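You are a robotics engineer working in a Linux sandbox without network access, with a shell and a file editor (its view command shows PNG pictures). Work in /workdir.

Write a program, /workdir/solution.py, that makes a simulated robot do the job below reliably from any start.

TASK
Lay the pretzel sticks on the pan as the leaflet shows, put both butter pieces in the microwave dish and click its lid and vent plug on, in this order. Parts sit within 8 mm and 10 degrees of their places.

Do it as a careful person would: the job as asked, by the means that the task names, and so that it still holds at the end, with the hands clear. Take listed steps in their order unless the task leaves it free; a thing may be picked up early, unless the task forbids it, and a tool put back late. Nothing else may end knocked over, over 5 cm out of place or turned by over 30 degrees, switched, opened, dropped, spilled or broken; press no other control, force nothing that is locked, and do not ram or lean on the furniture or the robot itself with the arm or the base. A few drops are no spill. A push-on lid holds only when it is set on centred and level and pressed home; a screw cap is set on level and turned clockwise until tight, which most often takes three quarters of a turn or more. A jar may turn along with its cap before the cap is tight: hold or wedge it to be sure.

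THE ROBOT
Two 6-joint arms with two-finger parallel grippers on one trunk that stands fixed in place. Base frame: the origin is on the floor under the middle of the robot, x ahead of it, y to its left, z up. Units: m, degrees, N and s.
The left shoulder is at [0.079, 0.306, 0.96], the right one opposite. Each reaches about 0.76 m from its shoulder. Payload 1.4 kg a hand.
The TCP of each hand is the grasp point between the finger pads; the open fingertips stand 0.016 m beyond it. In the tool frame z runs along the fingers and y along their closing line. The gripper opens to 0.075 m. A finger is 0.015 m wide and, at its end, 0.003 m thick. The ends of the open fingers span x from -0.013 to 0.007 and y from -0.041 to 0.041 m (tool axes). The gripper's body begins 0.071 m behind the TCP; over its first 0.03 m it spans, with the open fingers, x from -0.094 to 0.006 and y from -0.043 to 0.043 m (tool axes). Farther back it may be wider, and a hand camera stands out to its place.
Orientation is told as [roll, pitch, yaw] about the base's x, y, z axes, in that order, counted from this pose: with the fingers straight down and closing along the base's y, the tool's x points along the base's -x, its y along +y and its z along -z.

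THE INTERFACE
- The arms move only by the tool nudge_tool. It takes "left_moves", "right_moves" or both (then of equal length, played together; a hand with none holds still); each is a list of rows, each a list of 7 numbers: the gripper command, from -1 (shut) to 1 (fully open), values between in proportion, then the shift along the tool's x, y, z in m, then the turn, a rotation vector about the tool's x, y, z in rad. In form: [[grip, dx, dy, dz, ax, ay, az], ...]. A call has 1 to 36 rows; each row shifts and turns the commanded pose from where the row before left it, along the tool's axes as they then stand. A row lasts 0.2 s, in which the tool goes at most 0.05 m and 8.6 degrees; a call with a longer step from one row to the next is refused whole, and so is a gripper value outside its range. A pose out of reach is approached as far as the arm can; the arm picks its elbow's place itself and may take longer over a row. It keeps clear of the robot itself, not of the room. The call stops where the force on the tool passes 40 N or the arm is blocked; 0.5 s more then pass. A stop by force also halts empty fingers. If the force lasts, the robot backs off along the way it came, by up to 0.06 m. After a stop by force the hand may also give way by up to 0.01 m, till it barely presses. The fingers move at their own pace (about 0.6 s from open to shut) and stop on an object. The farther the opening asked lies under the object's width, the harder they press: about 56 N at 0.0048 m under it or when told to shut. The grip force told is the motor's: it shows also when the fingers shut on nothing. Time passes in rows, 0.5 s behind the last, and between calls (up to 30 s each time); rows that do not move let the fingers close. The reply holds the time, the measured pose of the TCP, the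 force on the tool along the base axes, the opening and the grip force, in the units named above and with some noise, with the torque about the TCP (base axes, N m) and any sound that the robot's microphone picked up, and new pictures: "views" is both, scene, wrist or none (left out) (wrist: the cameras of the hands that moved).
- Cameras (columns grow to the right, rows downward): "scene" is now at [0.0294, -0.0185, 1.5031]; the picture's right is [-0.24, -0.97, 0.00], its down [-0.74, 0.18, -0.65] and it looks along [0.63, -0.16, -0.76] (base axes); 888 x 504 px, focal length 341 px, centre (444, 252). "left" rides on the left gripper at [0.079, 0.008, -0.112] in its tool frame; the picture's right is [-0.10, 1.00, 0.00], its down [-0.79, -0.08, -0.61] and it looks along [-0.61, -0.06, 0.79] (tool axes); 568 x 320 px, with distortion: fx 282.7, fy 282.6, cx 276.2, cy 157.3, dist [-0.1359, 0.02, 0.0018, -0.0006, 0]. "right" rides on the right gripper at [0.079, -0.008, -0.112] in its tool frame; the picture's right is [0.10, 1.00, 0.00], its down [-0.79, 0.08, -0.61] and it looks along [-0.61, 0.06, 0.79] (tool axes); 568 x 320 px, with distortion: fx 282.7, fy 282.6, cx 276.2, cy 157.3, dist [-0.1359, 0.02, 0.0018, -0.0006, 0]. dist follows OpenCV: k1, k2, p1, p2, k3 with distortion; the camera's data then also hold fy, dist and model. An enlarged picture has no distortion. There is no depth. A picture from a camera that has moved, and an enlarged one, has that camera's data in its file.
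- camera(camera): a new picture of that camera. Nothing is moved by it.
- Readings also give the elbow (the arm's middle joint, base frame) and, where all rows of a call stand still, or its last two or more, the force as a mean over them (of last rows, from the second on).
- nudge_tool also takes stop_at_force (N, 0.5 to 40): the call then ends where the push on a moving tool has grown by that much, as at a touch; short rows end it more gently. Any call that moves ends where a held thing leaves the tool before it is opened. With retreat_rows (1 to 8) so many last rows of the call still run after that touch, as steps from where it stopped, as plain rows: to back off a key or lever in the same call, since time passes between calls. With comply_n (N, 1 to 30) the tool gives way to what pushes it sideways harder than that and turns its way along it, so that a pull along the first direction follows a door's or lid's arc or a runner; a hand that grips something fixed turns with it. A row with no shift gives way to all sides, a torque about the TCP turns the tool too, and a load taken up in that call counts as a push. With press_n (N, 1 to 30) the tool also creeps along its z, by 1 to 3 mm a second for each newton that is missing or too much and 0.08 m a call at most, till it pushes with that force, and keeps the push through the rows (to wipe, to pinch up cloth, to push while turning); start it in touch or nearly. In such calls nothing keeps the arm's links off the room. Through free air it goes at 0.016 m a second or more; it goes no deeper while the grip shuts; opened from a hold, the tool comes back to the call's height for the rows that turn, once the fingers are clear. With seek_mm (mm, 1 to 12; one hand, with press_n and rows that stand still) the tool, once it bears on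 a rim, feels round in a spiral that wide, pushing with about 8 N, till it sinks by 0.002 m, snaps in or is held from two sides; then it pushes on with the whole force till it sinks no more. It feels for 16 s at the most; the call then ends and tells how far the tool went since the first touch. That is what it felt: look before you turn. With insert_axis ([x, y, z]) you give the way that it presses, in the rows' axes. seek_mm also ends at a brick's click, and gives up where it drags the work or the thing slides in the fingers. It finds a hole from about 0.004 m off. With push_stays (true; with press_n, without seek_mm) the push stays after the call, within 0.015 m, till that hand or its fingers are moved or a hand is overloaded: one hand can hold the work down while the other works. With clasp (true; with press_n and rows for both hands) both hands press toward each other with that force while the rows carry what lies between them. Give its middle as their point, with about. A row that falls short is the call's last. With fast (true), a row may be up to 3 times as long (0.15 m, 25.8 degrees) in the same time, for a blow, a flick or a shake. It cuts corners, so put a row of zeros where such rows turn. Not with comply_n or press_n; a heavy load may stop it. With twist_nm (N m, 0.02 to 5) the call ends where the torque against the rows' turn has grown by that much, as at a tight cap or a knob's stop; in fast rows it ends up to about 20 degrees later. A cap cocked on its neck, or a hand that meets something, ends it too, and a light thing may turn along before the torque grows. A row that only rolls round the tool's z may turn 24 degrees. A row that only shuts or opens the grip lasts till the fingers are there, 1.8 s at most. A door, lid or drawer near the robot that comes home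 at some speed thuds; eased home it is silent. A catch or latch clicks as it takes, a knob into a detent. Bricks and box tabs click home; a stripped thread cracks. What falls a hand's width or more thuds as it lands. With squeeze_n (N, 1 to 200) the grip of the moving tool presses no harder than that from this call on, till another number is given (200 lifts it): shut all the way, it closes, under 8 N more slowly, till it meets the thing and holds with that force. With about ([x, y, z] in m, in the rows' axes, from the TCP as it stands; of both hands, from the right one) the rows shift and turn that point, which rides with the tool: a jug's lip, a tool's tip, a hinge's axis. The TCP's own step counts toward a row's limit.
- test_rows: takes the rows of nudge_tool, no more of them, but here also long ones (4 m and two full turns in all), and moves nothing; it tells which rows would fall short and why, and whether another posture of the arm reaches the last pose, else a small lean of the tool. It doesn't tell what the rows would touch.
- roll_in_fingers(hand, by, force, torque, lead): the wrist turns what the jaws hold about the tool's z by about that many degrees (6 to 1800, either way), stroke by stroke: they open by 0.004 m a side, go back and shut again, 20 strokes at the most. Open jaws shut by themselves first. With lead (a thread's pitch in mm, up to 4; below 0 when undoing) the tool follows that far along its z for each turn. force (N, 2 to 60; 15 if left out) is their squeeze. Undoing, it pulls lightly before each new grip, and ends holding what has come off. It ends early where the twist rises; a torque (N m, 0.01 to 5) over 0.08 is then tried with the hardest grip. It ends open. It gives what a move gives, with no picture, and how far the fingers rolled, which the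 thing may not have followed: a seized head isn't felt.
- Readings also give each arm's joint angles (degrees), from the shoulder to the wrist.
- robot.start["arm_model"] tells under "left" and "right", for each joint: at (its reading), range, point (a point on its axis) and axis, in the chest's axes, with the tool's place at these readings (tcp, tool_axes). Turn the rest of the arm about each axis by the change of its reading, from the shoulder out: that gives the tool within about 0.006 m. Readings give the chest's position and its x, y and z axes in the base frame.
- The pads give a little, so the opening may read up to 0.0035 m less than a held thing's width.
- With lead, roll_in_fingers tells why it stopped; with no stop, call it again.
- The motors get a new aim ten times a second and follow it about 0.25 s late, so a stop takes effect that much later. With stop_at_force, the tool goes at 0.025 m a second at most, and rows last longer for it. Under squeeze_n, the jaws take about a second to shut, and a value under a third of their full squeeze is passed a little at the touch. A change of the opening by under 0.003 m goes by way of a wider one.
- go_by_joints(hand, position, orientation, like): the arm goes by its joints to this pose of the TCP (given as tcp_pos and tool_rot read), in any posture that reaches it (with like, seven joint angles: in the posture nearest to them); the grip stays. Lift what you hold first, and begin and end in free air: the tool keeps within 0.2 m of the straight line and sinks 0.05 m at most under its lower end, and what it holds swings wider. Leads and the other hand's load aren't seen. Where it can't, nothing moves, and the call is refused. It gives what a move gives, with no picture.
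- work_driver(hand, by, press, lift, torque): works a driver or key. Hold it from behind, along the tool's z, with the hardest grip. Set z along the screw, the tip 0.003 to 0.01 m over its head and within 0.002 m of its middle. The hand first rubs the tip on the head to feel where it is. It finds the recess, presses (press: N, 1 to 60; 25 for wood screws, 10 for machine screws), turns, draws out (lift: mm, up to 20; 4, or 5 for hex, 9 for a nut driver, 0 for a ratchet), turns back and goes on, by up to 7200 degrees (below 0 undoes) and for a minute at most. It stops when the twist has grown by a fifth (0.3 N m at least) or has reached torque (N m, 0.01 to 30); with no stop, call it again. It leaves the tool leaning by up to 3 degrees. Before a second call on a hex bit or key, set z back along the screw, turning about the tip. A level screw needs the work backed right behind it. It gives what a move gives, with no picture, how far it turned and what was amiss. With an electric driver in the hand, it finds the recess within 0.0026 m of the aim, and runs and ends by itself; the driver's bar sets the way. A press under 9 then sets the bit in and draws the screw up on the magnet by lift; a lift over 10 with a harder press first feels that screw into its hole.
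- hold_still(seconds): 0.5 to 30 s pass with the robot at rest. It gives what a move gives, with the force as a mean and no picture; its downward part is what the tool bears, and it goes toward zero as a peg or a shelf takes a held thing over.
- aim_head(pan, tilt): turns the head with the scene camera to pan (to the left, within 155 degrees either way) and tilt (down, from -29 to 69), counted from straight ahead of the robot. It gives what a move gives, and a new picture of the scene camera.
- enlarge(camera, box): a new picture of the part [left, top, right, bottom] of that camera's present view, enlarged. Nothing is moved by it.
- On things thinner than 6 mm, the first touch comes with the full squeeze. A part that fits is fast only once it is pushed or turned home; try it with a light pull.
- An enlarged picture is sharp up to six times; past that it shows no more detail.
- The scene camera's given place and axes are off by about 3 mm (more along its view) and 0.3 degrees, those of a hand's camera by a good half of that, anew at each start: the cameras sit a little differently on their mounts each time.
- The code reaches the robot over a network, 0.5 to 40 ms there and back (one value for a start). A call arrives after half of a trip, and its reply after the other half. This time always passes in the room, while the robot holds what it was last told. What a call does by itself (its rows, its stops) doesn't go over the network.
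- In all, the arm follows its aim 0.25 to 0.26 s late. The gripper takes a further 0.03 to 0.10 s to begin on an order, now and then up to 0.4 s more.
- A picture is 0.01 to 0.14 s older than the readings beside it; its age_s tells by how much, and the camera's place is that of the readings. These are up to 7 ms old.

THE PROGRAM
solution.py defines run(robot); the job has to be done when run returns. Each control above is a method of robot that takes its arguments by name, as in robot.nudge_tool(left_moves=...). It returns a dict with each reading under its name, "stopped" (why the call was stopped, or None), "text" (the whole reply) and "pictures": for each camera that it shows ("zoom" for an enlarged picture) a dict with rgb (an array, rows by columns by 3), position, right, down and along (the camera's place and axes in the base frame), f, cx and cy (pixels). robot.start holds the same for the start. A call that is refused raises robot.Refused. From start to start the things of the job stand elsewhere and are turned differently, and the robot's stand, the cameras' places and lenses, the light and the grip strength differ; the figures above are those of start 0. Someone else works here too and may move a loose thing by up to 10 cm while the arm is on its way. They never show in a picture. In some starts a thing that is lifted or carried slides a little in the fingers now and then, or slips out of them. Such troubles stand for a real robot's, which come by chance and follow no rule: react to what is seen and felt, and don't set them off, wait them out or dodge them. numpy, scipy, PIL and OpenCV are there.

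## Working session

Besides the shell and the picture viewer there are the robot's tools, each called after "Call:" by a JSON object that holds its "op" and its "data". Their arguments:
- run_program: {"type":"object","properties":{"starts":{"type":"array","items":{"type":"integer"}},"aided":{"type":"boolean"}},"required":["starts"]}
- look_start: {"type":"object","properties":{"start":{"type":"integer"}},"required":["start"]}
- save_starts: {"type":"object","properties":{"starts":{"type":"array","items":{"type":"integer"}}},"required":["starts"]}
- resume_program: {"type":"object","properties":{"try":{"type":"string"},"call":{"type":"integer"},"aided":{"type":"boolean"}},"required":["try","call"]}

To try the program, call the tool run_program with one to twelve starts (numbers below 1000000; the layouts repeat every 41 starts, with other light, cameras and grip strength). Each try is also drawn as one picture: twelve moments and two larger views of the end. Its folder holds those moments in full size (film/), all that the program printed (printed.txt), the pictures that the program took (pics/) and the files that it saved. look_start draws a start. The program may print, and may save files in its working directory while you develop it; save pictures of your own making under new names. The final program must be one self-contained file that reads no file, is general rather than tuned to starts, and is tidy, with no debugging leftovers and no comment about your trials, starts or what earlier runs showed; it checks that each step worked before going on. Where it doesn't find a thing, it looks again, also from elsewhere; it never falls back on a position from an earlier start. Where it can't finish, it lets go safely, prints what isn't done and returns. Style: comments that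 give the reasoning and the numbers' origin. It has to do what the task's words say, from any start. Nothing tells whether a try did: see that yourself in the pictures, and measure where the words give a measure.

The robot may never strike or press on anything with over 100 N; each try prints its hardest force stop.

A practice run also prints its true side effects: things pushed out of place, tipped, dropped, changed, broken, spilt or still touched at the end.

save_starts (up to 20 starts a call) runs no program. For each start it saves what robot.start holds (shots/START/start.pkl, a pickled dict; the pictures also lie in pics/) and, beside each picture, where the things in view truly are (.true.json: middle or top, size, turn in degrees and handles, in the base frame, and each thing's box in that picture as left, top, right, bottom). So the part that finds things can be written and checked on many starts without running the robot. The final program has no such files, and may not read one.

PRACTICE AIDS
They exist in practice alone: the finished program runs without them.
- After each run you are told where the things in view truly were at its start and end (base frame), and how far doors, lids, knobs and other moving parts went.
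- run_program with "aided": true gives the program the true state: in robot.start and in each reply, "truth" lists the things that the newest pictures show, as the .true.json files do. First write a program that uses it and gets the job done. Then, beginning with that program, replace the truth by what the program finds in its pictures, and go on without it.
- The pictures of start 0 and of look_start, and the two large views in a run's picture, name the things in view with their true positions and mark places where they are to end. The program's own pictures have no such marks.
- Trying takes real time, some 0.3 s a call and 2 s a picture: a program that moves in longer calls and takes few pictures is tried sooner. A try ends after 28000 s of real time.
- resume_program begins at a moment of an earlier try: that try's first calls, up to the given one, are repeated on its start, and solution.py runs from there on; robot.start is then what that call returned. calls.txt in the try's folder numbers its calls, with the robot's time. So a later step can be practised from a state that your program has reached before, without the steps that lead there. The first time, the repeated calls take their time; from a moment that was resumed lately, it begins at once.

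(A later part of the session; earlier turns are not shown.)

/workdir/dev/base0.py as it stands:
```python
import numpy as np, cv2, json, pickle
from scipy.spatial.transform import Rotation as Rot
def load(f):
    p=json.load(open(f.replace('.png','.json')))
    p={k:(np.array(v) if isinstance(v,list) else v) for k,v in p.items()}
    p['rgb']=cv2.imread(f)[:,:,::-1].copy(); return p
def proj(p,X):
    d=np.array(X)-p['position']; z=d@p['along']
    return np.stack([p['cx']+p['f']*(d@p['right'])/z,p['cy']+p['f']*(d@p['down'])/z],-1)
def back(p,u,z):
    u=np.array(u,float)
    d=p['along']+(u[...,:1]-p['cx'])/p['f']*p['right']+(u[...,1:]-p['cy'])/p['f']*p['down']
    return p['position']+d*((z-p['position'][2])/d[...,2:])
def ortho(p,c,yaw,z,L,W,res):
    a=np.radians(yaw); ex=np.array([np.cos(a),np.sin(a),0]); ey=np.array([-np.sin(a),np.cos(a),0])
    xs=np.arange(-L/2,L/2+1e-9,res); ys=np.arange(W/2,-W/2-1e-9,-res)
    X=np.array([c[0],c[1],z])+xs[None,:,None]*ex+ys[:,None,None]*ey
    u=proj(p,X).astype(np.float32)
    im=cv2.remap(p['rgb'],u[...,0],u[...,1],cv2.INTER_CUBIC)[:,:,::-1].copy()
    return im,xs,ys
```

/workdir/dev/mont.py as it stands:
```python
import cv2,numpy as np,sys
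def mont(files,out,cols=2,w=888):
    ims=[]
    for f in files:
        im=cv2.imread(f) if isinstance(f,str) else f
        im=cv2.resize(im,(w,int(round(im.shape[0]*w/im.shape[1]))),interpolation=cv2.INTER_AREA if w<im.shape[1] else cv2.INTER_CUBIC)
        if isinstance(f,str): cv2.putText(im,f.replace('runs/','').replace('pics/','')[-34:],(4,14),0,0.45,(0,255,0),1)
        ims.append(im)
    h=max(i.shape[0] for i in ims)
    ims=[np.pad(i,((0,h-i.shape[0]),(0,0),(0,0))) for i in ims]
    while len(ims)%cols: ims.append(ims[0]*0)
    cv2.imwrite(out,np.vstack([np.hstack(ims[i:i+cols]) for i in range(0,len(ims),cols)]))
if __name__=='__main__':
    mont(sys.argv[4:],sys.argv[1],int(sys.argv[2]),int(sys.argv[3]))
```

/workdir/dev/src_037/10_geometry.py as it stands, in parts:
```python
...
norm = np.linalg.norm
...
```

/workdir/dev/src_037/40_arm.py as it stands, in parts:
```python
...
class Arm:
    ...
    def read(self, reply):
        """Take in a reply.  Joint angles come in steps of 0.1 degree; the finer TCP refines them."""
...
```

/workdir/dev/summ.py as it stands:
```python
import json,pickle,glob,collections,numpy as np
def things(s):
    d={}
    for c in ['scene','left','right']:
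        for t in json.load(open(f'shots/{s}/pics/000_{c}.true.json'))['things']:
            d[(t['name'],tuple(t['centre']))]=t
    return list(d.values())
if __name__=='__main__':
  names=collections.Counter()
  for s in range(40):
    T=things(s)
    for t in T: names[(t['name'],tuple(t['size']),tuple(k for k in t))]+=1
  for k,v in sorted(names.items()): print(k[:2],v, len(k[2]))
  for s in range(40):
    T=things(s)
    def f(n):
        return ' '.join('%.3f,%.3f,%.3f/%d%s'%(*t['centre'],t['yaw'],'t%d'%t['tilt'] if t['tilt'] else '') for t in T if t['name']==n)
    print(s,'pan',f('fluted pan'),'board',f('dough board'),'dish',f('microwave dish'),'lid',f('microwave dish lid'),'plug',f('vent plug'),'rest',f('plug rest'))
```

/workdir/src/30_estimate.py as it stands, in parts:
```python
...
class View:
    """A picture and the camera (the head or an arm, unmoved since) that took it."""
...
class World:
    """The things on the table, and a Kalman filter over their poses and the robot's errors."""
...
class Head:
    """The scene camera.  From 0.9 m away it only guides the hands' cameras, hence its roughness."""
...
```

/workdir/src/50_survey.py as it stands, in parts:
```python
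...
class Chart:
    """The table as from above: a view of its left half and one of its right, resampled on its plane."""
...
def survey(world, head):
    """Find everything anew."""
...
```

Call:
{"op": "run_program", "data": {"starts": [217,218,219,220,221,222,223,224,225,226,227,40]}}

```text
start 217: the program ran to its end; ended at 874 s after 430 calls; force stops 0; side effects: none; picture: runs/038_start217/film.png
truly, at the start (base frame, m): fluted pan middle [0.558, -0.117, 0.734], turned -92.0 degrees; salted pretzel stick middle [0.56, 0.389, 0.751], turned 0.0 degrees; rye pretzel stick middle [0.561, 0.201, 0.751], turned -1.0 degrees; salted pretzel stick middle [0.606, 0.342, 0.751], turned 178.0 degrees; rye pretzel stick middle [0.555, 0.295, 0.751], turned 1.0 degrees; salted pretzel stick middle [0.556, 0.154, 0.751], turned 1.0 degrees; rye pretzel stick middle [0.473, 0.085, 0.751], turned 8.0 degrees; salted pretzel stick middle [0.434, 0.27, 0.737], turned 101.0 degrees; microwave dish middle [0.541, -0.399, 0.748], turned -89.0 degrees; whole butter stick middle [0.456, -0.459, 0.747], turned -87.0 degrees; half butter stick middle [0.45, -0.337, 0.747], turned -87.0 degrees; microwave dish lid middle [0.652, -0.402, 0.737], turned -87.0 degrees; vent plug middle [0.386, -0.502, 0.736], turned -28.0 degrees; plug rest middle [0.427, -0.21, 0.731], turned -90.0 degrees; butter board middle [0.454, -0.414, 0.728], turned -87.0 degrees; dough board middle [0.56, 0.248, 0.732], turned -90.0 degrees
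truly, at the end (base frame, m): fluted pan middle [0.558, -0.117, 0.734], turned -92.0 degrees; salted pretzel stick middle [0.559, -0.077, 0.741], turned -2.0 degrees; rye pretzel stick middle [0.555, -0.12, 0.741], turned -2.0 degrees; salted pretzel stick middle [0.56, 0.006, 0.741], turned 178.0 degrees; rye pretzel stick middle [0.558, -0.035, 0.741], turned -2.0 degrees; salted pretzel stick middle [0.557, -0.159, 0.741], turned 178.0 degrees; rye pretzel stick middle [0.556, -0.199, 0.741], turned -2.0 degrees; salted pretzel stick middle [0.556, -0.239, 0.741], turned -2.0 degrees; microwave dish middle [0.54, -0.398, 0.748], turned -89.0 degrees; whole butter stick middle [0.54, -0.362, 0.745], turned -89.0 degrees; half butter stick middle [0.539, -0.463, 0.745], turned -89.0 degrees; microwave dish lid middle [0.54, -0.398, 0.778], turned -89.0 degrees; vent plug middle [0.54, -0.398, 0.793], turned -12.0 degrees; caddy handle middle [0.442, -0.655, 0.751], turned 0.0 degrees; butter board middle [0.454, -0.414, 0.728], turned -87.0 degrees; caddy slat middle [0.497, -0.65, 0.753], turned -90.0 degrees
Setback: the salted stick is not where it was expected
All done.

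start 218: the program ran to its end; ended at 787 s after 380 calls; force stops 0; side effects: none; picture: runs/038_start218/film.png
truly, at the start (base frame, m): fluted pan middle [0.469, 0.004, 0.734], turned -87.0 degrees; salted pretzel stick middle [0.469, 0.494, 0.751], turned 3.0 degrees; rye pretzel stick middle [0.48, 0.306, 0.751], turned 2.0 degrees; salted pretzel stick middle [0.476, 0.447, 0.751], turned 2.0 degrees; rye pretzel stick middle [0.469, 0.4, 0.751], turned 4.0 degrees; salted pretzel stick middle [0.316, 0.246, 0.737], turned 104.0 degrees; rye pretzel stick middle [0.488, 0.212, 0.751], turned 2.0 degrees; salted pretzel stick middle [0.479, 0.353, 0.751], turned 3.0 degrees; microwave dish middle [0.447, -0.288, 0.748], turned -95.0 degrees; whole butter stick middle [0.34, -0.272, 0.747], turned 108.0 degrees; half butter stick middle [0.298, 0.087, 0.741], turned 131.0 degrees; microwave dish lid middle [0.553, -0.292, 0.737], turned -87.0 degrees; vent plug middle [0.327, -0.026, 0.736], turned -44.0 degrees; plug rest middle [0.327, -0.11, 0.731], turned -90.0 degrees; butter board middle [0.333, -0.291, 0.728], turned -83.0 degrees; dough board middle [0.477, 0.353, 0.732], turned -87.0 degrees
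truly, at the end (base frame, m): fluted pan middle [0.469, 0.004, 0.734], turned -87.0 degrees; salted pretzel stick middle [0.463, 0.126, 0.741], turned 2.0 degrees; rye pretzel stick middle [0.466, 0.004, 0.741], turned 2.0 degrees; salted pretzel stick middle [0.467, -0.035, 0.741], turned 2.0 degrees; rye pretzel stick middle [0.464, 0.086, 0.741], turned 3.0 degrees; salted pretzel stick middle [0.475, -0.118, 0.741], turned 3.0 degrees; rye pretzel stick middle [0.471, -0.077, 0.741], turned 3.0 degrees; salted pretzel stick middle [0.466, 0.045, 0.741], turned 2.0 degrees; microwave dish middle [0.446, -0.289, 0.748], turned -95.0 degrees; whole butter stick middle [0.45, -0.254, 0.745], turned -95.0 degrees; half butter stick middle [0.441, -0.354, 0.745], turned -95.0 degrees; microwave dish lid middle [0.446, -0.289, 0.778], turned -95.0 degrees; vent plug middle [0.446, -0.289, 0.793], turned -94.0 degrees; caddy handle middle [0.342, -0.555, 0.751], turned 0.0 degrees; caddy slat middle [0.397, -0.55, 0.753], turned -90.0 degrees; caddy slat middle [0.442, -0.55, 0.753], turned -90.0 degrees
Setback: the left arm stopped in row 4 (left hand): the held thing left the tool; the commanded pose is now the measured one
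All done.

start 219: the program ran to its end; ended at 825 s after 390 calls; force stops 0; side effects: none; picture: runs/038_start219/film.png
truly, at the start (base frame, m): fluted pan middle [0.47, -0.005, 0.734], turned -90.0 degrees; salted pretzel stick middle [0.46, 0.489, 0.751], turned 0.0 degrees; rye pretzel stick middle [0.329, 0.034, 0.737], turned 92.0 degrees; salted pretzel stick middle [0.464, 0.442, 0.751], turned -1.0 degrees; rye pretzel stick middle [0.337, 0.39, 0.737], turned 101.0 degrees; salted pretzel stick middle [0.456, 0.254, 0.751], turned 1.0 degrees; rye pretzel stick middle [0.452, 0.157, 0.737], turned -180.0 degrees; salted pretzel stick middle [0.479, 0.353, 0.751], turned 0.0 degrees; microwave dish middle [0.441, -0.286, 0.748], turned -88.0 degrees; whole butter stick middle [0.31, -0.317, 0.746], turned 99.0 degrees; half butter stick middle [0.664, -0.049, 0.741], turned 36.0 degrees; microwave dish lid middle [0.545, -0.305, 0.737], turned -90.0 degrees; vent plug middle [0.33, 0.264, 0.736], turned -127.0 degrees; dough board middle [0.46, 0.348, 0.732], turned -90.0 degrees; plug rest middle [0.327, -0.11, 0.731], turned -90.0 degrees; butter board middle [0.348, -0.303, 0.728], turned -94.0 degrees
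truly, at the end (base frame, m): fluted pan middle [0.47, -0.005, 0.734], turned -90.0 degrees; salted pretzel stick middle [0.47, 0.117, 0.741], turned 0.0 degrees; rye pretzel stick middle [0.47, -0.087, 0.741], turned 0.0 degrees; salted pretzel stick middle [0.47, 0.035, 0.741], turned 0.0 degrees; rye pretzel stick middle [0.471, -0.006, 0.741], turned 180.0 degrees; salted pretzel stick middle [0.47, -0.046, 0.741], turned 0.0 degrees; rye pretzel stick middle [0.47, 0.076, 0.741], turned -180.0 degrees; salted pretzel stick middle [0.472, -0.128, 0.741], turned 0.0 degrees; microwave dish middle [0.442, -0.284, 0.748], turned -88.0 degrees; whole butter stick middle [0.442, -0.249, 0.745], turned -88.0 degrees; half butter stick middle [0.444, -0.352, 0.745], turned -88.0 degrees; microwave dish lid middle [0.442, -0.284, 0.778], turned -88.0 degrees; vent plug middle [0.442, -0.284, 0.793], turned 176.0 degrees; caddy handle middle [0.342, -0.555, 0.751], turned 0.0 degrees; caddy slat middle [0.397, -0.55, 0.753], turned -90.0 degrees; caddy slat middle [0.442, -0.55, 0.753], turned -90.0 degrees
All done.

start 220: the program ran to its end; ended at 981 s after 497 calls; force stops 1, the hardest at 40 N; side effects: none; picture: runs/038_start220/film.png
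truly, at the start (base frame, m): fluted pan middle [0.579, -0.168, 0.734], turned -92.0 degrees; salted pretzel stick middle [0.581, 0.328, 0.751], turned 1.0 degrees; rye pretzel stick middle [0.413, 0.042, 0.737], turned 70.0 degrees; salted pretzel stick middle [0.585, 0.281, 0.751], turned 0.0 degrees; rye pretzel stick middle [0.451, 0.235, 0.737], turned 69.0 degrees; salted pretzel stick middle [0.563, 0.116, 0.751], turned -167.0 degrees; rye pretzel stick middle [0.589, 0.046, 0.751], turned 0.0 degrees; salted pretzel stick middle [0.586, 0.187, 0.751], turned 0.0 degrees; microwave dish middle [0.543, -0.474, 0.748], turned -92.0 degrees; whole butter stick middle [0.428, -0.558, 0.747], turned -6.0 degrees; half butter stick middle [0.426, -0.465, 0.747], turned -34.0 degrees; microwave dish lid middle [0.649, -0.464, 0.737], turned -93.0 degrees; vent plug middle [0.409, -0.157, 0.736], turned -177.0 degrees; butter board middle [0.414, -0.443, 0.728], turned -88.0 degrees; plug rest middle [0.427, -0.26, 0.731], turned -90.0 degrees; dough board middle [0.583, 0.187, 0.732], turned -89.0 degrees
truly, at the end (base frame, m): fluted pan middle [0.58, -0.167, 0.734], turned -92.0 degrees; salted pretzel stick middle [0.58, -0.044, 0.741], turned -2.0 degrees; rye pretzel stick middle [0.574, -0.25, 0.741], turned -2.0 degrees; salted pretzel stick middle [0.584, -0.125, 0.741], turned 178.0 degrees; rye pretzel stick middle [0.581, -0.089, 0.741], turned -2.0 degrees; salted pretzel stick middle [0.576, -0.292, 0.741], turned 178.0 degrees; rye pretzel stick middle [0.579, -0.167, 0.741], turned -2.0 degrees; salted pretzel stick middle [0.58, -0.209, 0.741], turned 178.0 degrees; microwave dish middle [0.545, -0.474, 0.748], turned -92.0 degrees; whole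 butter stick middle [0.548, -0.438, 0.745], turned -92.0 degrees; half butter stick middle [0.544, -0.539, 0.745], turned -91.0 degrees; microwave dish lid middle [0.545, -0.474, 0.778], turned -92.0 degrees; vent plug middle [0.545, -0.474, 0.793], turned 45.0 degrees; butter board middle [0.414, -0.443, 0.728], turned -88.0 degrees; caddy handle middle [0.442, -0.705, 0.751], turned 0.0 degrees; plug rest middle [0.427, -0.26, 0.731], turned -90.0 degrees
Setback: the salted stick is not where it was expected
Setback: the right arm stopped in row 4 (right hand): the force on the tool passed its limit at 40 N (the readings are from after the stop); the commanded pose is now the measured one
All done.

start 221: the program ran to its end; ended at 765 s after 375 calls; force stops 0; side effects: none; picture: runs/038_start221/film.png
truly, at the start (base frame, m): fluted pan middle [0.47, -0.147, 0.734], turned -86.0 degrees; salted pretzel stick middle [0.462, 0.346, 0.751], turned 1.0 degrees; rye pretzel stick middle [0.332, 0.221, 0.737], turned 80.0 degrees; salted pretzel stick middle [0.467, 0.299, 0.751], turned 0.0 degrees; rye pretzel stick middle [0.458, 0.252, 0.751], turned 2.0 degrees; salted pretzel stick middle [0.452, 0.102, 0.751], turned 59.0 degrees; rye pretzel stick middle [0.318, -0.09, 0.737], turned 111.0 degrees; salted pretzel stick middle [0.467, 0.205, 0.751], turned 0.0 degrees; microwave dish middle [0.442, -0.471, 0.748], turned -93.0 degrees; whole butter stick middle [0.301, -0.521, 0.746], turned 107.0 degrees; half butter stick middle [0.34, -0.378, 0.747], turned -90.0 degrees; microwave dish lid middle [0.57, -0.437, 0.737], turned -99.0 degrees; vent plug middle [0.327, -0.315, 0.736], turned 101.0 degrees; dough board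 middle [0.464, 0.205, 0.732], turned -89.0 degrees; plug rest middle [0.327, -0.26, 0.731], turned -90.0 degrees; butter board middle [0.34, -0.455, 0.728], turned -90.0 degrees
truly, at the end (base frame, m): fluted pan middle [0.47, -0.147, 0.734], turned -86.0 degrees; salted pretzel stick middle [0.47, -0.19, 0.741], turned 4.0 degrees; rye pretzel stick middle [0.47, -0.148, 0.741], turned 4.0 degrees; salted pretzel stick middle [0.465, -0.107, 0.741], turned 4.0 degrees; rye pretzel stick middle [0.464, -0.066, 0.741], turned 3.0 degrees; salted pretzel stick middle [0.477, -0.27, 0.741], turned 4.0 degrees; rye pretzel stick middle [0.476, -0.229, 0.741], turned -176.0 degrees; salted pretzel stick middle [0.463, -0.027, 0.741], turned 4.0 degrees; microwave dish middle [0.441, -0.472, 0.748], turned -93.0 degrees; whole butter stick middle [0.443, -0.436, 0.745], turned -93.0 degrees; half butter stick middle [0.44, -0.536, 0.745], turned -93.0 degrees; microwave dish lid middle [0.441, -0.472, 0.778], turned -93.0 degrees; vent plug middle [0.441, -0.472, 0.793], turned 8.0 degrees; butter board middle [0.34, -0.455, 0.728], turned -90.0 degrees; caddy handle middle [0.342, -0.705, 0.751], turned 0.0 degrees; caddy slat middle [0.397, -0.7, 0.753], turned -90.0 degrees
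Setback: the rye stick is not where it was expected
All done.

start 222: the program ran to its end; ended at 878 s after 408 calls; force stops 0; side effects: none; picture: runs/038_start222/film.png
truly, at the start (base frame, m): fluted pan middle [0.482, -0.107, 0.734], turned -86.0 degrees; salted pretzel stick middle [0.472, 0.399, 0.751], turned -1.0 degrees; rye pretzel stick middle [0.469, 0.211, 0.751], turned -2.0 degrees; salted pretzel stick middle [0.314, 0.231, 0.737], turned -119.0 degrees; rye pretzel stick middle [0.416, 0.343, 0.751], turned -4.0 degrees; salted pretzel stick middle [0.463, 0.164, 0.751], turned 0.0 degrees; rye pretzel stick middle [0.444, 0.054, 0.737], turned 4.0 degrees; salted pretzel stick middle [0.472, 0.258, 0.751], turned -2.0 degrees; microwave dish middle [0.452, -0.424, 0.748], turned -90.0 degrees; whole butter stick middle [0.315, -0.421, 0.747], turned 77.0 degrees; half butter stick middle [0.326, -0.315, 0.747], turned -88.0 degrees; microwave dish lid middle [0.545, -0.405, 0.737], turned -90.0 degrees; vent plug middle [0.316, -0.096, 0.736], turned 125.0 degrees; plug rest middle [0.327, -0.21, 0.731], turned -90.0 degrees; butter board middle [0.329, -0.392, 0.728], turned -88.0 degrees; dough board middle [0.469, 0.258, 0.732], turned -91.0 degrees
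truly, at the end (base frame, m): fluted pan middle [0.482, -0.106, 0.734], turned -86.0 degrees; salted pretzel stick middle [0.478, -0.066, 0.741], turned 4.0 degrees; rye pretzel stick middle [0.481, -0.108, 0.741], turned 4.0 degrees; salted pretzel stick middle [0.492, -0.228, 0.741], turned -176.0 degrees; rye pretzel stick middle [0.485, -0.191, 0.741], turned 4.0 degrees; salted pretzel stick middle [0.482, -0.149, 0.741], turned 4.0 degrees; rye pretzel stick middle [0.477, -0.024, 0.741], turned 4.0 degrees; salted pretzel stick middle [0.472, 0.017, 0.741], turned 4.0 degrees; microwave dish middle [0.452, -0.424, 0.748], turned -90.0 degrees; whole butter stick middle [0.452, -0.388, 0.745], turned 91.0 degrees; half butter stick middle [0.452, -0.488, 0.745], turned 91.0 degrees; microwave dish lid middle [0.452, -0.424, 0.778], turned -90.0 degrees; vent plug middle [0.452, -0.424, 0.793], turned -26.0 degrees; butter board middle [0.328, -0.392, 0.728], turned -88.0 degrees; caddy handle middle [0.342, -0.655, 0.751], turned 0.0 degrees; caddy slat middle [0.397, -0.65, 0.753], turned -90.0 degrees
Setback: the left arm stopped in row 10 (left hand): the held thing left the tool; the commanded pose is now the measured one
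All done.

start 223: the program ran to its end; ended at 926 s after 344 calls; force stops 0; side effects: none; picture: runs/038_start223/film.png
truly, at the start (base frame, m): fluted pan middle [0.526, -0.171, 0.734], turned -90.0 degrees; salted pretzel stick middle [0.51, 0.339, 0.751], turned 0.0 degrees; rye pretzel stick middle [0.511, 0.151, 0.751], turned -1.0 degrees; salted pretzel stick middle [0.514, 0.292, 0.751], turned -1.0 degrees; rye pretzel stick middle [0.505, 0.245, 0.751], turned 1.0 degrees; salted pretzel stick middle [0.506, 0.104, 0.751], turned 1.0 degrees; rye pretzel stick middle [0.376, 0.091, 0.737], turned 92.0 degrees; salted pretzel stick middle [0.513, 0.198, 0.751], turned 0.0 degrees; microwave dish middle [0.493, -0.463, 0.748], turned -89.0 degrees; whole butter stick middle [0.392, -0.528, 0.747], turned -126.0 degrees; half butter stick middle [0.395, -0.394, 0.747], turned 31.0 degrees; microwave dish lid middle [0.595, -0.455, 0.737], turned -90.0 degrees; vent plug middle [0.367, -0.085, 0.736], turned 144.0 degrees; plug rest middle [0.377, -0.26, 0.731], turned -90.0 degrees; butter board middle [0.39, -0.455, 0.728], turned -90.0 degrees; dough board middle [0.51, 0.198, 0.732], turned -90.0 degrees
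truly, at the end (base frame, m): fluted pan middle [0.526, -0.171, 0.734], turned -90.0 degrees; salted pretzel stick middle [0.504, 0.217, 0.752], turned 2.0 degrees; rye pretzel stick middle [0.511, 0.151, 0.751], turned -1.0 degrees; salted pretzel stick middle [0.527, -0.213, 0.741], turned -1.0 degrees; rye pretzel stick middle [0.505, 0.245, 0.751], turned 1.0 degrees; salted pretzel stick middle [0.525, -0.294, 0.741], turned -1.0 degrees; rye pretzel stick middle [0.376, 0.091, 0.737], turned 92.0 degrees; salted pretzel stick middle [0.528, -0.131, 0.741], turned -1.0 degrees; microwave dish middle [0.493, -0.463, 0.748], turned -89.0 degrees; whole butter stick middle [0.392, -0.528, 0.747], turned -126.0 degrees; half butter stick middle [0.395, -0.394, 0.747], turned 31.0 degrees; microwave dish lid middle [0.595, -0.455, 0.737], turned -90.0 degrees; vent plug middle [0.367, -0.085, 0.736], turned 144.0 degrees; butter board middle [0.39, -0.455, 0.728], turned -90.0 degrees; caddy handle middle [0.392, -0.705, 0.751], turned 0.0 degrees; plug rest middle [0.377, -0.26, 0.731], turned -90.0 degrees
Setback: the left arm stopped in row 15 (left hand): the held thing left the tool; the commanded pose is now the measured one
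Setback: the salted stick is not where it was expected
Setback: the salted stick is not where it was expected
Setback: the salted stick is not where it was expected
Setback: the salted stick is not where it was expected
Setback: the salted stick is not where it was expected
Setback: the fingers missed the salted stick
Setback: the salted stick is not where it was expected
Setback: the fingers missed the salted stick
Setback: the salted stick is not where it was expected
Setback: the fingers missed the salted stick
Not done: the salted stick, and all that comes after it.

start 224: the program ran to its end; ended at 830 s after 404 calls; force stops 0; side effects: none; picture: runs/038_start224/film.png
truly, at the start (base frame, m): fluted pan middle [0.525, -0.079, 0.734], turned -90.0 degrees; salted pretzel stick middle [0.377, 0.233, 0.737], turned -75.0 degrees; rye pretzel stick middle [0.532, 0.246, 0.751], turned 3.0 degrees; salted pretzel stick middle [0.461, 0.444, 0.751], turned -165.0 degrees; rye pretzel stick middle [0.519, 0.34, 0.751], turned 5.0 degrees; salted pretzel stick middle [0.529, 0.199, 0.751], turned 5.0 degrees; rye pretzel stick middle [0.542, 0.153, 0.751], turned 3.0 degrees; salted pretzel stick middle [0.53, 0.293, 0.751], turned 4.0 degrees; microwave dish middle [0.498, -0.36, 0.748], turned -88.0 degrees; whole butter stick middle [0.377, -0.382, 0.747], turned 26.0 degrees; half butter stick middle [0.385, -0.034, 0.741], turned -159.0 degrees; microwave dish lid middle [0.595, -0.355, 0.737], turned -90.0 degrees; vent plug middle [0.337, -0.222, 0.736], turned -172.0 degrees; plug rest middle [0.377, -0.16, 0.731], turned -90.0 degrees; butter board middle [0.39, -0.355, 0.728], turned -90.0 degrees; dough board middle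 [0.527, 0.293, 0.732], turned -86.0 degrees
truly, at the end (base frame, m): fluted pan middle [0.526, -0.079, 0.734], turned -90.0 degrees; salted pretzel stick middle [0.527, -0.2, 0.741], turned -179.0 degrees; rye pretzel stick middle [0.525, -0.079, 0.741], turned 0.0 degrees; salted pretzel stick middle [0.526, -0.119, 0.741], turned -179.0 degrees; rye pretzel stick middle [0.522, 0.004, 0.741], turned 1.0 degrees; salted pretzel stick middle [0.524, 0.044, 0.741], turned 0.0 degrees; rye pretzel stick middle [0.524, -0.164, 0.741], turned 0.0 degrees; salted pretzel stick middle [0.525, -0.038, 0.741], turned 0.0 degrees; microwave dish middle [0.498, -0.36, 0.748], turned -87.0 degrees; whole butter stick middle [0.497, -0.324, 0.745], turned -88.0 degrees; half butter stick middle [0.502, -0.427, 0.745], turned 93.0 degrees; microwave dish lid middle [0.498, -0.36, 0.779], turned -87.0 degrees; vent plug middle [0.498, -0.36, 0.794], turned -141.0 degrees; caddy handle middle [0.392, -0.605, 0.751], turned 0.0 degrees; butter board middle [0.39, -0.355, 0.728], turned -90.0 degrees; caddy slat middle [0.447, -0.6, 0.753], turned -90.0 degrees
Setback: the right arm stopped in row 8 (right hand): the held thing left the tool; the commanded pose is now the measured one
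Setback: the left arm can't reach that far
Setback: the left arm stopped in row 10 (left hand): the held thing left the tool; the commanded pose is now the measured one
All done.

start 225: the program ran to its end; ended at 770 s after 360 calls; force stops 0; side effects: none; picture: runs/038_start225/film.png
truly, at the start (base frame, m): fluted pan middle [0.421, 0.055, 0.734], turned -91.0 degrees; salted pretzel stick middle [0.422, 0.54, 0.751], turned 2.0 degrees; rye pretzel stick middle [0.431, 0.352, 0.751], turned 2.0 degrees; salted pretzel stick middle [0.427, 0.493, 0.751], turned 1.0 degrees; rye pretzel stick middle [0.421, 0.446, 0.751], turned 4.0 degrees; salted pretzel stick middle [0.283, 0.465, 0.737], turned -78.0 degrees; rye pretzel stick middle [0.378, 0.265, 0.751], turned -26.0 degrees; salted pretzel stick middle [0.43, 0.399, 0.751], turned 2.0 degrees; microwave dish middle [0.38, -0.25, 0.748], turned -92.0 degrees; whole butter stick middle [0.277, -0.297, 0.747], turned -93.0 degrees; half butter stick middle [0.278, -0.123, 0.745], turned -31.0 degrees; microwave dish lid middle [0.489, -0.227, 0.737], turned -89.0 degrees; vent plug middle [0.268, 0.031, 0.736], turned 149.0 degrees; plug rest middle [0.277, -0.06, 0.731], turned -90.0 degrees; butter board middle [0.279, -0.252, 0.728], turned -93.0 degrees; dough board middle [0.428, 0.399, 0.732], turned -88.0 degrees
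truly, at the end (base frame, m): fluted pan middle [0.421, 0.056, 0.734], turned -91.0 degrees; salted pretzel stick middle [0.42, 0.015, 0.741], turned -1.0 degrees; rye pretzel stick middle [0.419, -0.026, 0.741], turned -1.0 degrees; salted pretzel stick middle [0.421, 0.097, 0.741], turned -1.0 degrees; rye pretzel stick middle [0.42, 0.056, 0.741], turned -1.0 degrees; salted pretzel stick middle [0.42, -0.067, 0.741], turned 179.0 degrees; rye pretzel stick middle [0.422, 0.138, 0.741], turned -1.0 degrees; salted pretzel stick middle [0.422, 0.178, 0.741], turned -1.0 degrees; microwave dish middle [0.38, -0.25, 0.748], turned -92.0 degrees; whole butter stick middle [0.381, -0.214, 0.745], turned 88.0 degrees; half butter stick middle [0.376, -0.317, 0.745], turned -92.0 degrees; microwave dish lid middle [0.38, -0.25, 0.778], turned -92.0 degrees; vent plug middle [0.38, -0.25, 0.793], turned 28.0 degrees; caddy handle middle [0.292, -0.505, 0.751], turned 0.0 degrees; caddy slat middle [0.347, -0.5, 0.753], turned -90.0 degrees; caddy end board middle [0.439, -0.5, 0.837], turned 0.0 degrees
Setback: the fingers didn't get down beside the salted stick
All done.

start 226: the program ran to its end; ended at 890 s after 430 calls; force stops 0; side effects: none; picture: runs/038_start226/film.png
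truly, at the start (base frame, m): fluted pan middle [0.584, -0.025, 0.734], turned -91.0 degrees; salted pretzel stick middle [0.574, 0.495, 0.751], turned -3.0 degrees; rye pretzel stick middle [0.413, 0.18, 0.737], turned -107.0 degrees; salted pretzel stick middle [0.575, 0.448, 0.751], turned -4.0 degrees; rye pretzel stick middle [0.605, 0.33, 0.751], turned 168.0 degrees; salted pretzel stick middle [0.557, 0.26, 0.751], turned -2.0 degrees; rye pretzel stick middle [0.563, 0.213, 0.751], turned -4.0 degrees; salted pretzel stick middle [0.425, 0.356, 0.737], turned 82.0 degrees; microwave dish middle [0.535, -0.329, 0.748], turned -92.0 degrees; whole butter stick middle [0.44, -0.35, 0.747], turned -90.0 degrees; half butter stick middle [0.389, -0.389, 0.741], turned 86.0 degrees; microwave dish lid middle [0.645, -0.305, 0.737], turned -90.0 degrees; vent plug middle [0.454, -0.047, 0.736], turned -41.0 degrees; butter board middle [0.44, -0.305, 0.728], turned -90.0 degrees; dough board middle [0.566, 0.354, 0.732], turned -93.0 degrees; plug rest middle [0.427, -0.11, 0.731], turned -90.0 degrees
truly, at the end (base frame, m): fluted pan middle [0.586, -0.024, 0.734], turned -91.0 degrees; salted pretzel stick middle [0.587, 0.017, 0.741], turned -1.0 degrees; rye pretzel stick middle [0.582, -0.106, 0.741], turned 179.0 degrees; salted pretzel stick middle [0.583, -0.066, 0.741], turned -1.0 degrees; rye pretzel stick middle [0.586, 0.058, 0.741], turned 179.0 degrees; salted pretzel stick middle [0.587, 0.098, 0.741], turned -1.0 degrees; rye pretzel stick middle [0.581, -0.024, 0.741], turned -2.0 degrees; salted pretzel stick middle [0.584, -0.147, 0.741], turned 179.0 degrees; microwave dish middle [0.535, -0.328, 0.748], turned -92.0 degrees; whole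 butter stick middle [0.534, -0.293, 0.745], turned 88.0 degrees; half butter stick middle [0.532, -0.394, 0.745], turned 88.0 degrees; microwave dish lid middle [0.535, -0.328, 0.778], turned -92.0 degrees; vent plug middle [0.535, -0.328, 0.793], turned -72.0 degrees; caddy handle middle [0.442, -0.555, 0.751], turned 0.0 degrees; caddy slat middle [0.497, -0.55, 0.753], turned -90.0 degrees; butter board middle [0.44, -0.305, 0.728], turned -90.0 degrees
Setback: the left arm can't reach that far
All done.

start 227: the program ran to its end; ended at 949 s after 471 calls; force stops 0; side effects: none; picture: runs/038_start227/film.png
truly, at the start (base frame, m): fluted pan middle [0.581, -0.112, 0.734], turned -91.0 degrees; salted pretzel stick middle [0.565, 0.401, 0.751], turned 0.0 degrees; rye pretzel stick middle [0.565, 0.213, 0.751], turned -1.0 degrees; salted pretzel stick middle [0.568, 0.354, 0.751], turned -1.0 degrees; rye pretzel stick middle [0.559, 0.307, 0.751], turned 1.0 degrees; salted pretzel stick middle [0.6, 0.139, 0.751], turned 173.0 degrees; rye pretzel stick middle [0.406, 0.146, 0.737], turned -115.0 degrees; salted pretzel stick middle [0.567, 0.26, 0.751], turned -1.0 degrees; microwave dish middle [0.544, -0.427, 0.748], turned -94.0 degrees; whole butter stick middle [0.391, -0.46, 0.744], turned 84.0 degrees; half butter stick middle [0.438, -0.319, 0.747], turned -88.0 degrees; microwave dish lid middle [0.653, -0.394, 0.737], turned -93.0 degrees; vent plug middle [0.448, -0.105, 0.736], turned 166.0 degrees; plug rest middle [0.427, -0.21, 0.731], turned -90.0 degrees; butter board middle [0.441, -0.396, 0.728], turned -88.0 degrees; dough board middle [0.564, 0.26, 0.732], turned -90.0 degrees
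truly, at the end (base frame, m): fluted pan middle [0.581, -0.112, 0.734], turned -91.0 degrees; salted pretzel stick middle [0.58, -0.153, 0.741], turned 179.0 degrees; rye pretzel stick middle [0.581, -0.031, 0.741], turned -1.0 degrees; salted pretzel stick middle [0.579, -0.071, 0.741], turned -1.0 degrees; rye pretzel stick middle [0.575, -0.113, 0.741], turned -1.0 degrees; salted pretzel stick middle [0.575, -0.234, 0.741], turned 0.0 degrees; rye pretzel stick middle [0.58, -0.193, 0.741], turned 179.0 degrees; salted pretzel stick middle [0.583, 0.01, 0.741], turned -1.0 degrees; microwave dish middle [0.543, -0.427, 0.748], turned -94.0 degrees; whole butter stick middle [0.546, -0.391, 0.745], turned -93.0 degrees; half butter stick middle [0.537, -0.492, 0.745], turned 86.0 degrees; microwave dish lid middle [0.543, -0.427, 0.778], turned -94.0 degrees; vent plug middle [0.543, -0.427, 0.793], turned 113.0 degrees; butter board middle [0.441, -0.396, 0.728], turned -88.0 degrees; caddy handle middle [0.442, -0.655, 0.751], turned 0.0 degrees; caddy slat middle [0.497, -0.65, 0.753], turned -90.0 degrees
Setback: the vent plug is on but hasn't clicked
Setback: from near, the grip planned for the vent plug looks poor
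Setback: there is no room for the fingers at the vent plug's place
All done.

start 40: the program ran to its end; ended at 729 s after 366 calls; force stops 0; side effects: none; picture: runs/038_start40/film.png
truly, at the start (base frame, m): fluted pan middle [0.482, -0.02, 0.734], turned -90.0 degrees; salted pretzel stick middle [0.466, 0.483, 0.751], turned -1.0 degrees; rye pretzel stick middle [0.434, 0.299, 0.751], turned 174.0 degrees; salted pretzel stick middle [0.469, 0.436, 0.751], turned -2.0 degrees; rye pretzel stick middle [0.371, 0.371, 0.75], turned -175.0 degrees; salted pretzel stick middle [0.457, 0.248, 0.751], turned 0.0 degrees; rye pretzel stick middle [0.465, 0.201, 0.751], turned -2.0 degrees; salted pretzel stick middle [0.322, 0.211, 0.737], turned 81.0 degrees; microwave dish middle [0.44, -0.294, 0.748], turned -98.0 degrees; whole butter stick middle [0.34, -0.35, 0.747], turned -90.0 degrees; half butter stick middle [0.3, -0.218, 0.745], turned 87.0 degrees; microwave dish lid middle [0.552, -0.323, 0.737], turned -91.0 degrees; vent plug middle [0.293, -0.328, 0.736], turned -123.0 degrees; plug rest middle [0.327, -0.11, 0.731], turned -90.0 degrees; butter board middle [0.34, -0.305, 0.728], turned -90.0 degrees; dough board middle [0.463, 0.342, 0.732], turned -91.0 degrees
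truly, at the end (base frame, m): fluted pan middle [0.482, -0.021, 0.734], turned -90.0 degrees; salted pretzel stick middle [0.48, 0.102, 0.741], turned 0.0 degrees; rye pretzel stick middle [0.483, -0.103, 0.741], turned -180.0 degrees; salted pretzel stick middle [0.48, 0.02, 0.741], turned 0.0 degrees; rye pretzel stick middle [0.481, 0.06, 0.741], turned -180.0 degrees; salted pretzel stick middle [0.479, -0.061, 0.741], turned 0.0 degrees; rye pretzel stick middle [0.481, -0.02, 0.741], turned 0.0 degrees; salted pretzel stick middle [0.484, -0.144, 0.741], turned 0.0 degrees; microwave dish middle [0.44, -0.295, 0.748], turned -97.0 degrees; whole butter stick middle [0.442, -0.259, 0.745], turned 82.0 degrees; half butter stick middle [0.431, -0.359, 0.745], turned 82.0 degrees; microwave dish lid middle [0.44, -0.295, 0.779], turned -98.0 degrees; vent plug middle [0.44, -0.295, 0.794], turned -147.0 degrees; caddy handle middle [0.342, -0.555, 0.751], turned 0.0 degrees; caddy slat middle [0.397, -0.55, 0.753], turned -90.0 degrees; caddy slat middle [0.442, -0.55, 0.753], turned -90.0 degrees
All done.
```

```bash
cd /workdir; python3 - <<'E'
import numpy as np
D={217:("558 -117 -92","559 -77 560 6 557 -159 556 -239","555 -120 558 -35 556 -199","540 -398 -89","540 -362 539 -463"),
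218:("469 4 -87","463 126 467 -35 475 -118 466 45","466 4 464 86 471 -77","446 -289 -95","450 -254 441 -354"),
219:("470 -5 -90","470 117 470 35 470 -46 472 -128","470 -87 471 -6 470 76","442 -284 -88","442 -249 444 -352"),
220:("580 -167 -92","580 -44 584 -125 576 -292 580 -209","574 -250 581 -89 579 -167","545 -474 -92","548 -438 544 -539"),
221:("470 -147 -86","470 -190 465 -107 477 -270 463 -27","470 -148 464 -66 476 -229","441 -472 -93","443 -436 440 -536"),
222:("482 -106 -86","478 -66 492 -228 482 -149 472 17","481 -108 485 -191 477 -24","452 -424 -90","452 -388 452 -488"),
224:("526 -79 -90","527 -200 526 -119 524 44 525 -38","525 -79 522 4 524 -164","498 -360 -87","497 -324 502 -427"),
225:("421 56 -91","420 15 421 97 420 -67 422 178","419 -26 420 56 422 138","380 -250 -92","381 -214 376 -317"),
226:("586 -24 -91","587 17 583 -66 587 98 584 -147","582 -106 586 58 581 -24","535 -328 -92","534 -293 532 -394"),
227:("581 -112 -91","580 -153 579 -71 575 -234 583 10","581 -31 575 -113 580 -193","543 -427 -94","546 -391 537 -492"),
40:("482 -21 -90","480 102 480 20 479 -61 484 -144","483 -103 481 60 481 -20","440 -295 -97","442 -259 431 -359")}
A=lambda s:np.array(s.split(),float)
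def off(b,p,xs):
    b=A(b);u=np.array([np.cos(np.radians(b[2])),np.sin(np.radians(b[2]))]);P=A(p).reshape(-1,2)
    return max(np.linalg.norm(P-(b[:2]+x*u),axis=1).min() for x in xs)
for s,(p,sa,ry,d,b) in D.items(): print(s,'%.1f %.1f %.1f'%(off(p,sa,(-123,-41,41,123)),off(p,ry,(-82,0,82)),off(d,b,(-36,66))))
E
grep -v "nudge_tool$\|camera$\|enlarge$\|hold_still$\|go_by_joints$" runs/038_start220/calls.txt | cut -c1-200 | head; cat > /tmp/h.py <<'E'
exec(open('dev/lib.py').read())
run='runs/038_start223'
z=sorted(glob.glob(f'{run}/pics/*_zoom.png')); z=[f for f in z if load(f)['position'][2]>1.3]
w=World(); h=Head(None,w); h.wide=View(load(sorted(glob.glob(f'{run}/pics/*_scene.png'))[1]),h); Z=iter(z[-2:]); h.zoom=lambda p:View(load(next(Z)),h)
old=Chart.find; oldl=Chart.leads
def find(s,*a):
    r=old(s,*a)
    if issubclass(a[0],Stick): print([(t.name[:2],round(float(q),2),t.centre) for q,t in r])
    return r
def leads(s,k,su):
    r=oldl(s,k,su)
    if k is SaltedStick: print('leads',[(round(float(a),2),b[:2]) for a,b,c in r])
    return r
Chart.find=find; Chart.leads=leads; survey(w,h)
L=[f for f in sorted(glob.glob(f'{run}/pics/*_left.png'))]
c=[f for f in L if abs(load(f)['position'][1]-.22)<.03 and int(os.path.basename(f)[:3])>150]; print([os.path.basename(f) for f in c])
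g=lambda f:cv2.resize(cv2.imread(f),(700,394))
cv2.imwrite('/tmp/m.png',np.hstack([g(z[-2]),g((c or L)[0])]))
E
python3 /tmp/h.py
```

```text
217 2.5 4.2 2.4
218 4.6 3.0 1.2
219 2.0 1.4 2.1
220 4.3 4.4 1.7
221 3.5 1.0 3.1
222 3.5 4.2 2.0
224 2.2 4.1 1.2
225 1.5 1.0 2.0
226 2.5 5.0 2.5
227 4.0 6.1 1.6
40 3.2 1.4 2.4
5 7.7 s aim_head
leads [(0.71, array([ 0.538, -0.14 ])), (0.71, array([ 0.536, -0.224])), (0.69, array([ 0.536, -0.31 ])), (0.59, array([0.52 , 0.226])), (0.23, array([0.434, 0.102])), (0.21, array([0.532, 0.356])), (0.2, array([0.434, 0.12 ])), (0.2, array([0.534, 0.04 ])), (0.2, array([0.434, 0.132])), (0.19, array([0.496, 0.356])), (0.19, array([0.516, 0.356]))]
[('sa', 0.4, array([ 0.524, -0.22 ,  0.74 ])), ('sa', 0.39, array([ 0.525, -0.137,  0.74 ])), ('sa', 0.38, array([0.501, 0.216, 0.75 ])), ('sa', 0.37, array([ 0.522, -0.302,  0.74 ]))]
[('ry', 0.43, array([0.507, 0.147, 0.75 ])), ('ry', 0.4, array([0.372, 0.088, 0.736])), ('ry', 0.3, array([0.501, 0.243, 0.75 ]))]
['168_left.png', '171_left.png', '187_left.png', '228_left.png', '231_left.png', '233_left.png', '243_left.png', '246_left.png', '248_left.png', '258_left.png', '261_left.png', '263_left.png', '273_left.png', '276_left.png', '278_left.png', '348_left.png', '351_left.png', '353_left.png']
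```

View /tmp/m.png

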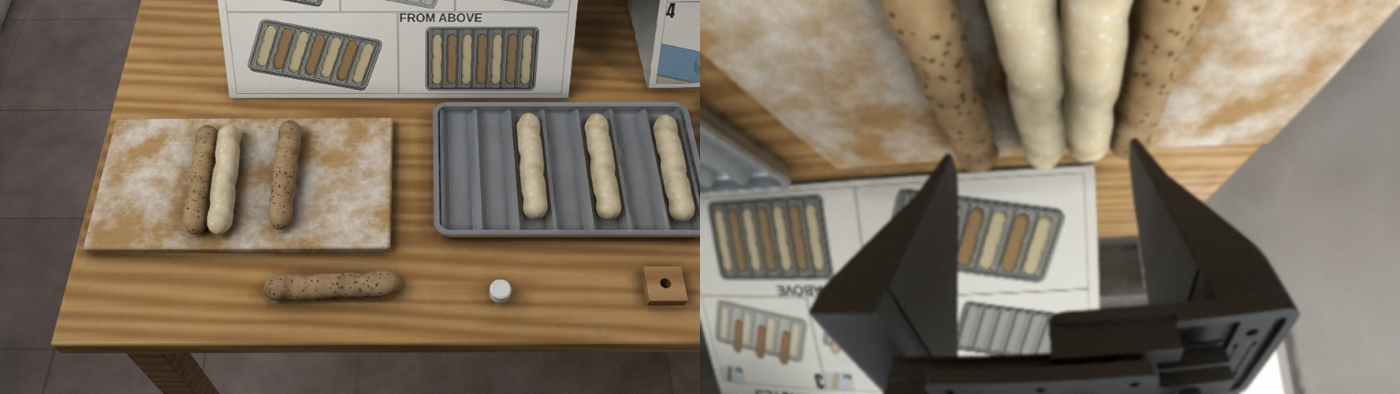

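View /workdir/runs/038_start220/film.png

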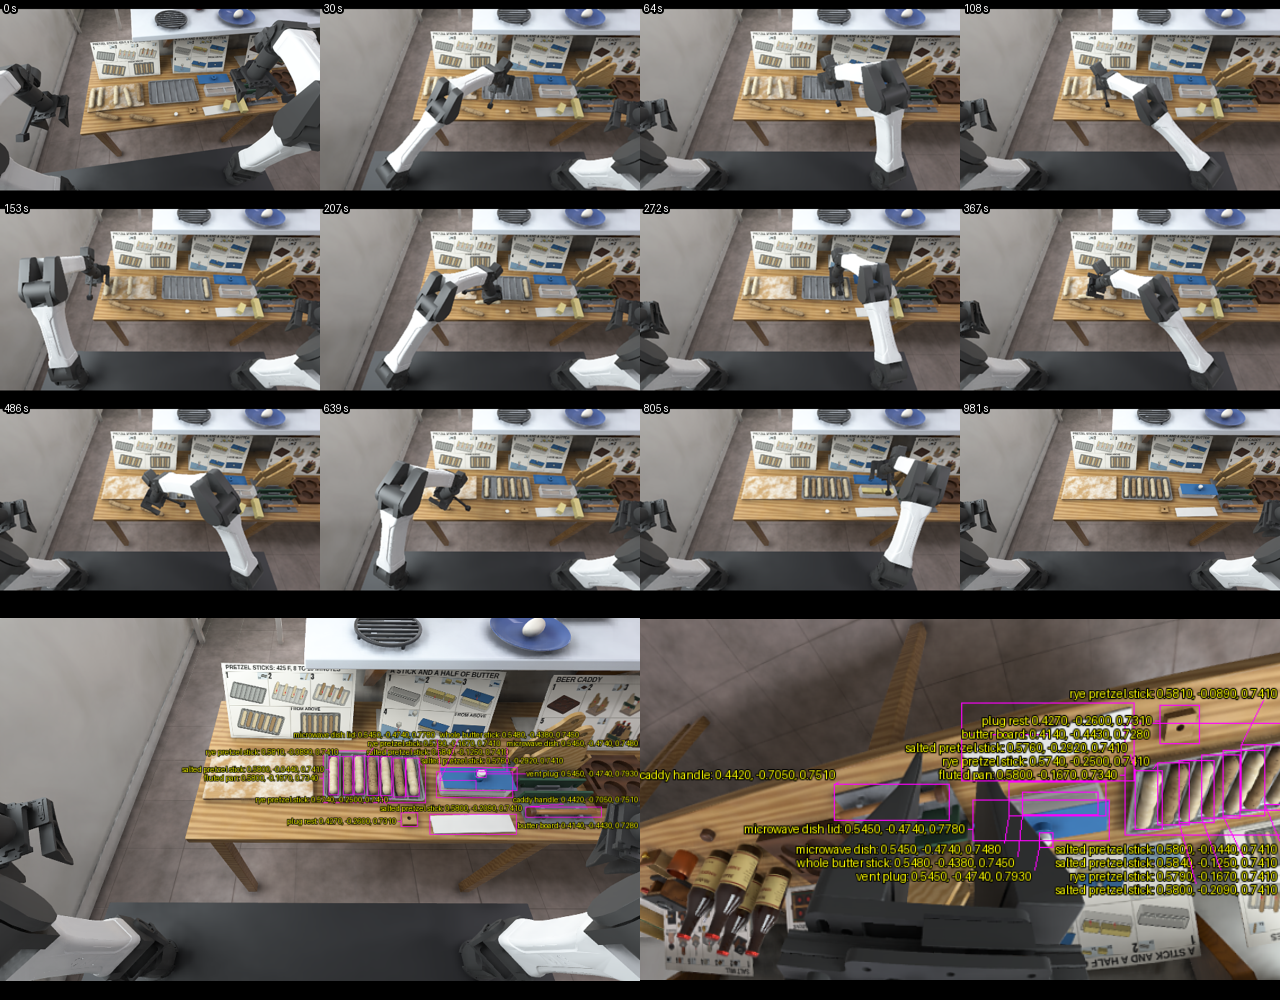

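```bash
cd /workdir && cmp solution.py dev/clean_038.py && echo same; grep -n -i -E "#.*(start [0-9]|layout|trial|\brun\b|runs|debug|earlier|todo)" solution.py | cut -c1-160; grep -n "print(\|^import\|^from" solution.py; ls runs/038_start220; grep -n -i "stop\|force" runs/038_start220/calls.txt | head -3; python3 - <<'E'
import cv2,glob,os,json,numpy as np
g=lambda f:cv2.putText(cv2.resize(cv2.imread(f),(400,225)),f[14:17]+':'+os.path.basename(f)[:3],(4,16),0,.55,(0,255,0),2)
A=['runs/038_start223/pics/%d_left.png'%n for n in (228,231,233,246)]
R=[f for f in sorted(glob.glob('runs/038_start220/pics/*_right.png'))][-20:]
L=[g(f) for f in A+R]
cv2.imwrite('/tmp/m.png',np.vstack([np.hstack(L[i:i+4]) for i in range(0,24,4)]))
E
```

```text
same
511:# Its straight edge, on the camera's side, runs at FINGER_BACK.
14:import collections
15:import contextlib
16:import functools
17:import itertools
18:import math
19:import re
21:import cv2
22:import numpy as np
23:from scipy import fft
24:from scipy.optimize import linprog
25:from scipy.spatial.transform import Rotation
2359:                print("Setback:", setback)
2367:                print("Setback:", setback)
2369:        print(f"Not done: the {step.kind.name}, and all that comes after it." if step else "All done.")
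calls.txt
film
film.png
pics
printed.txt
solution.py
```

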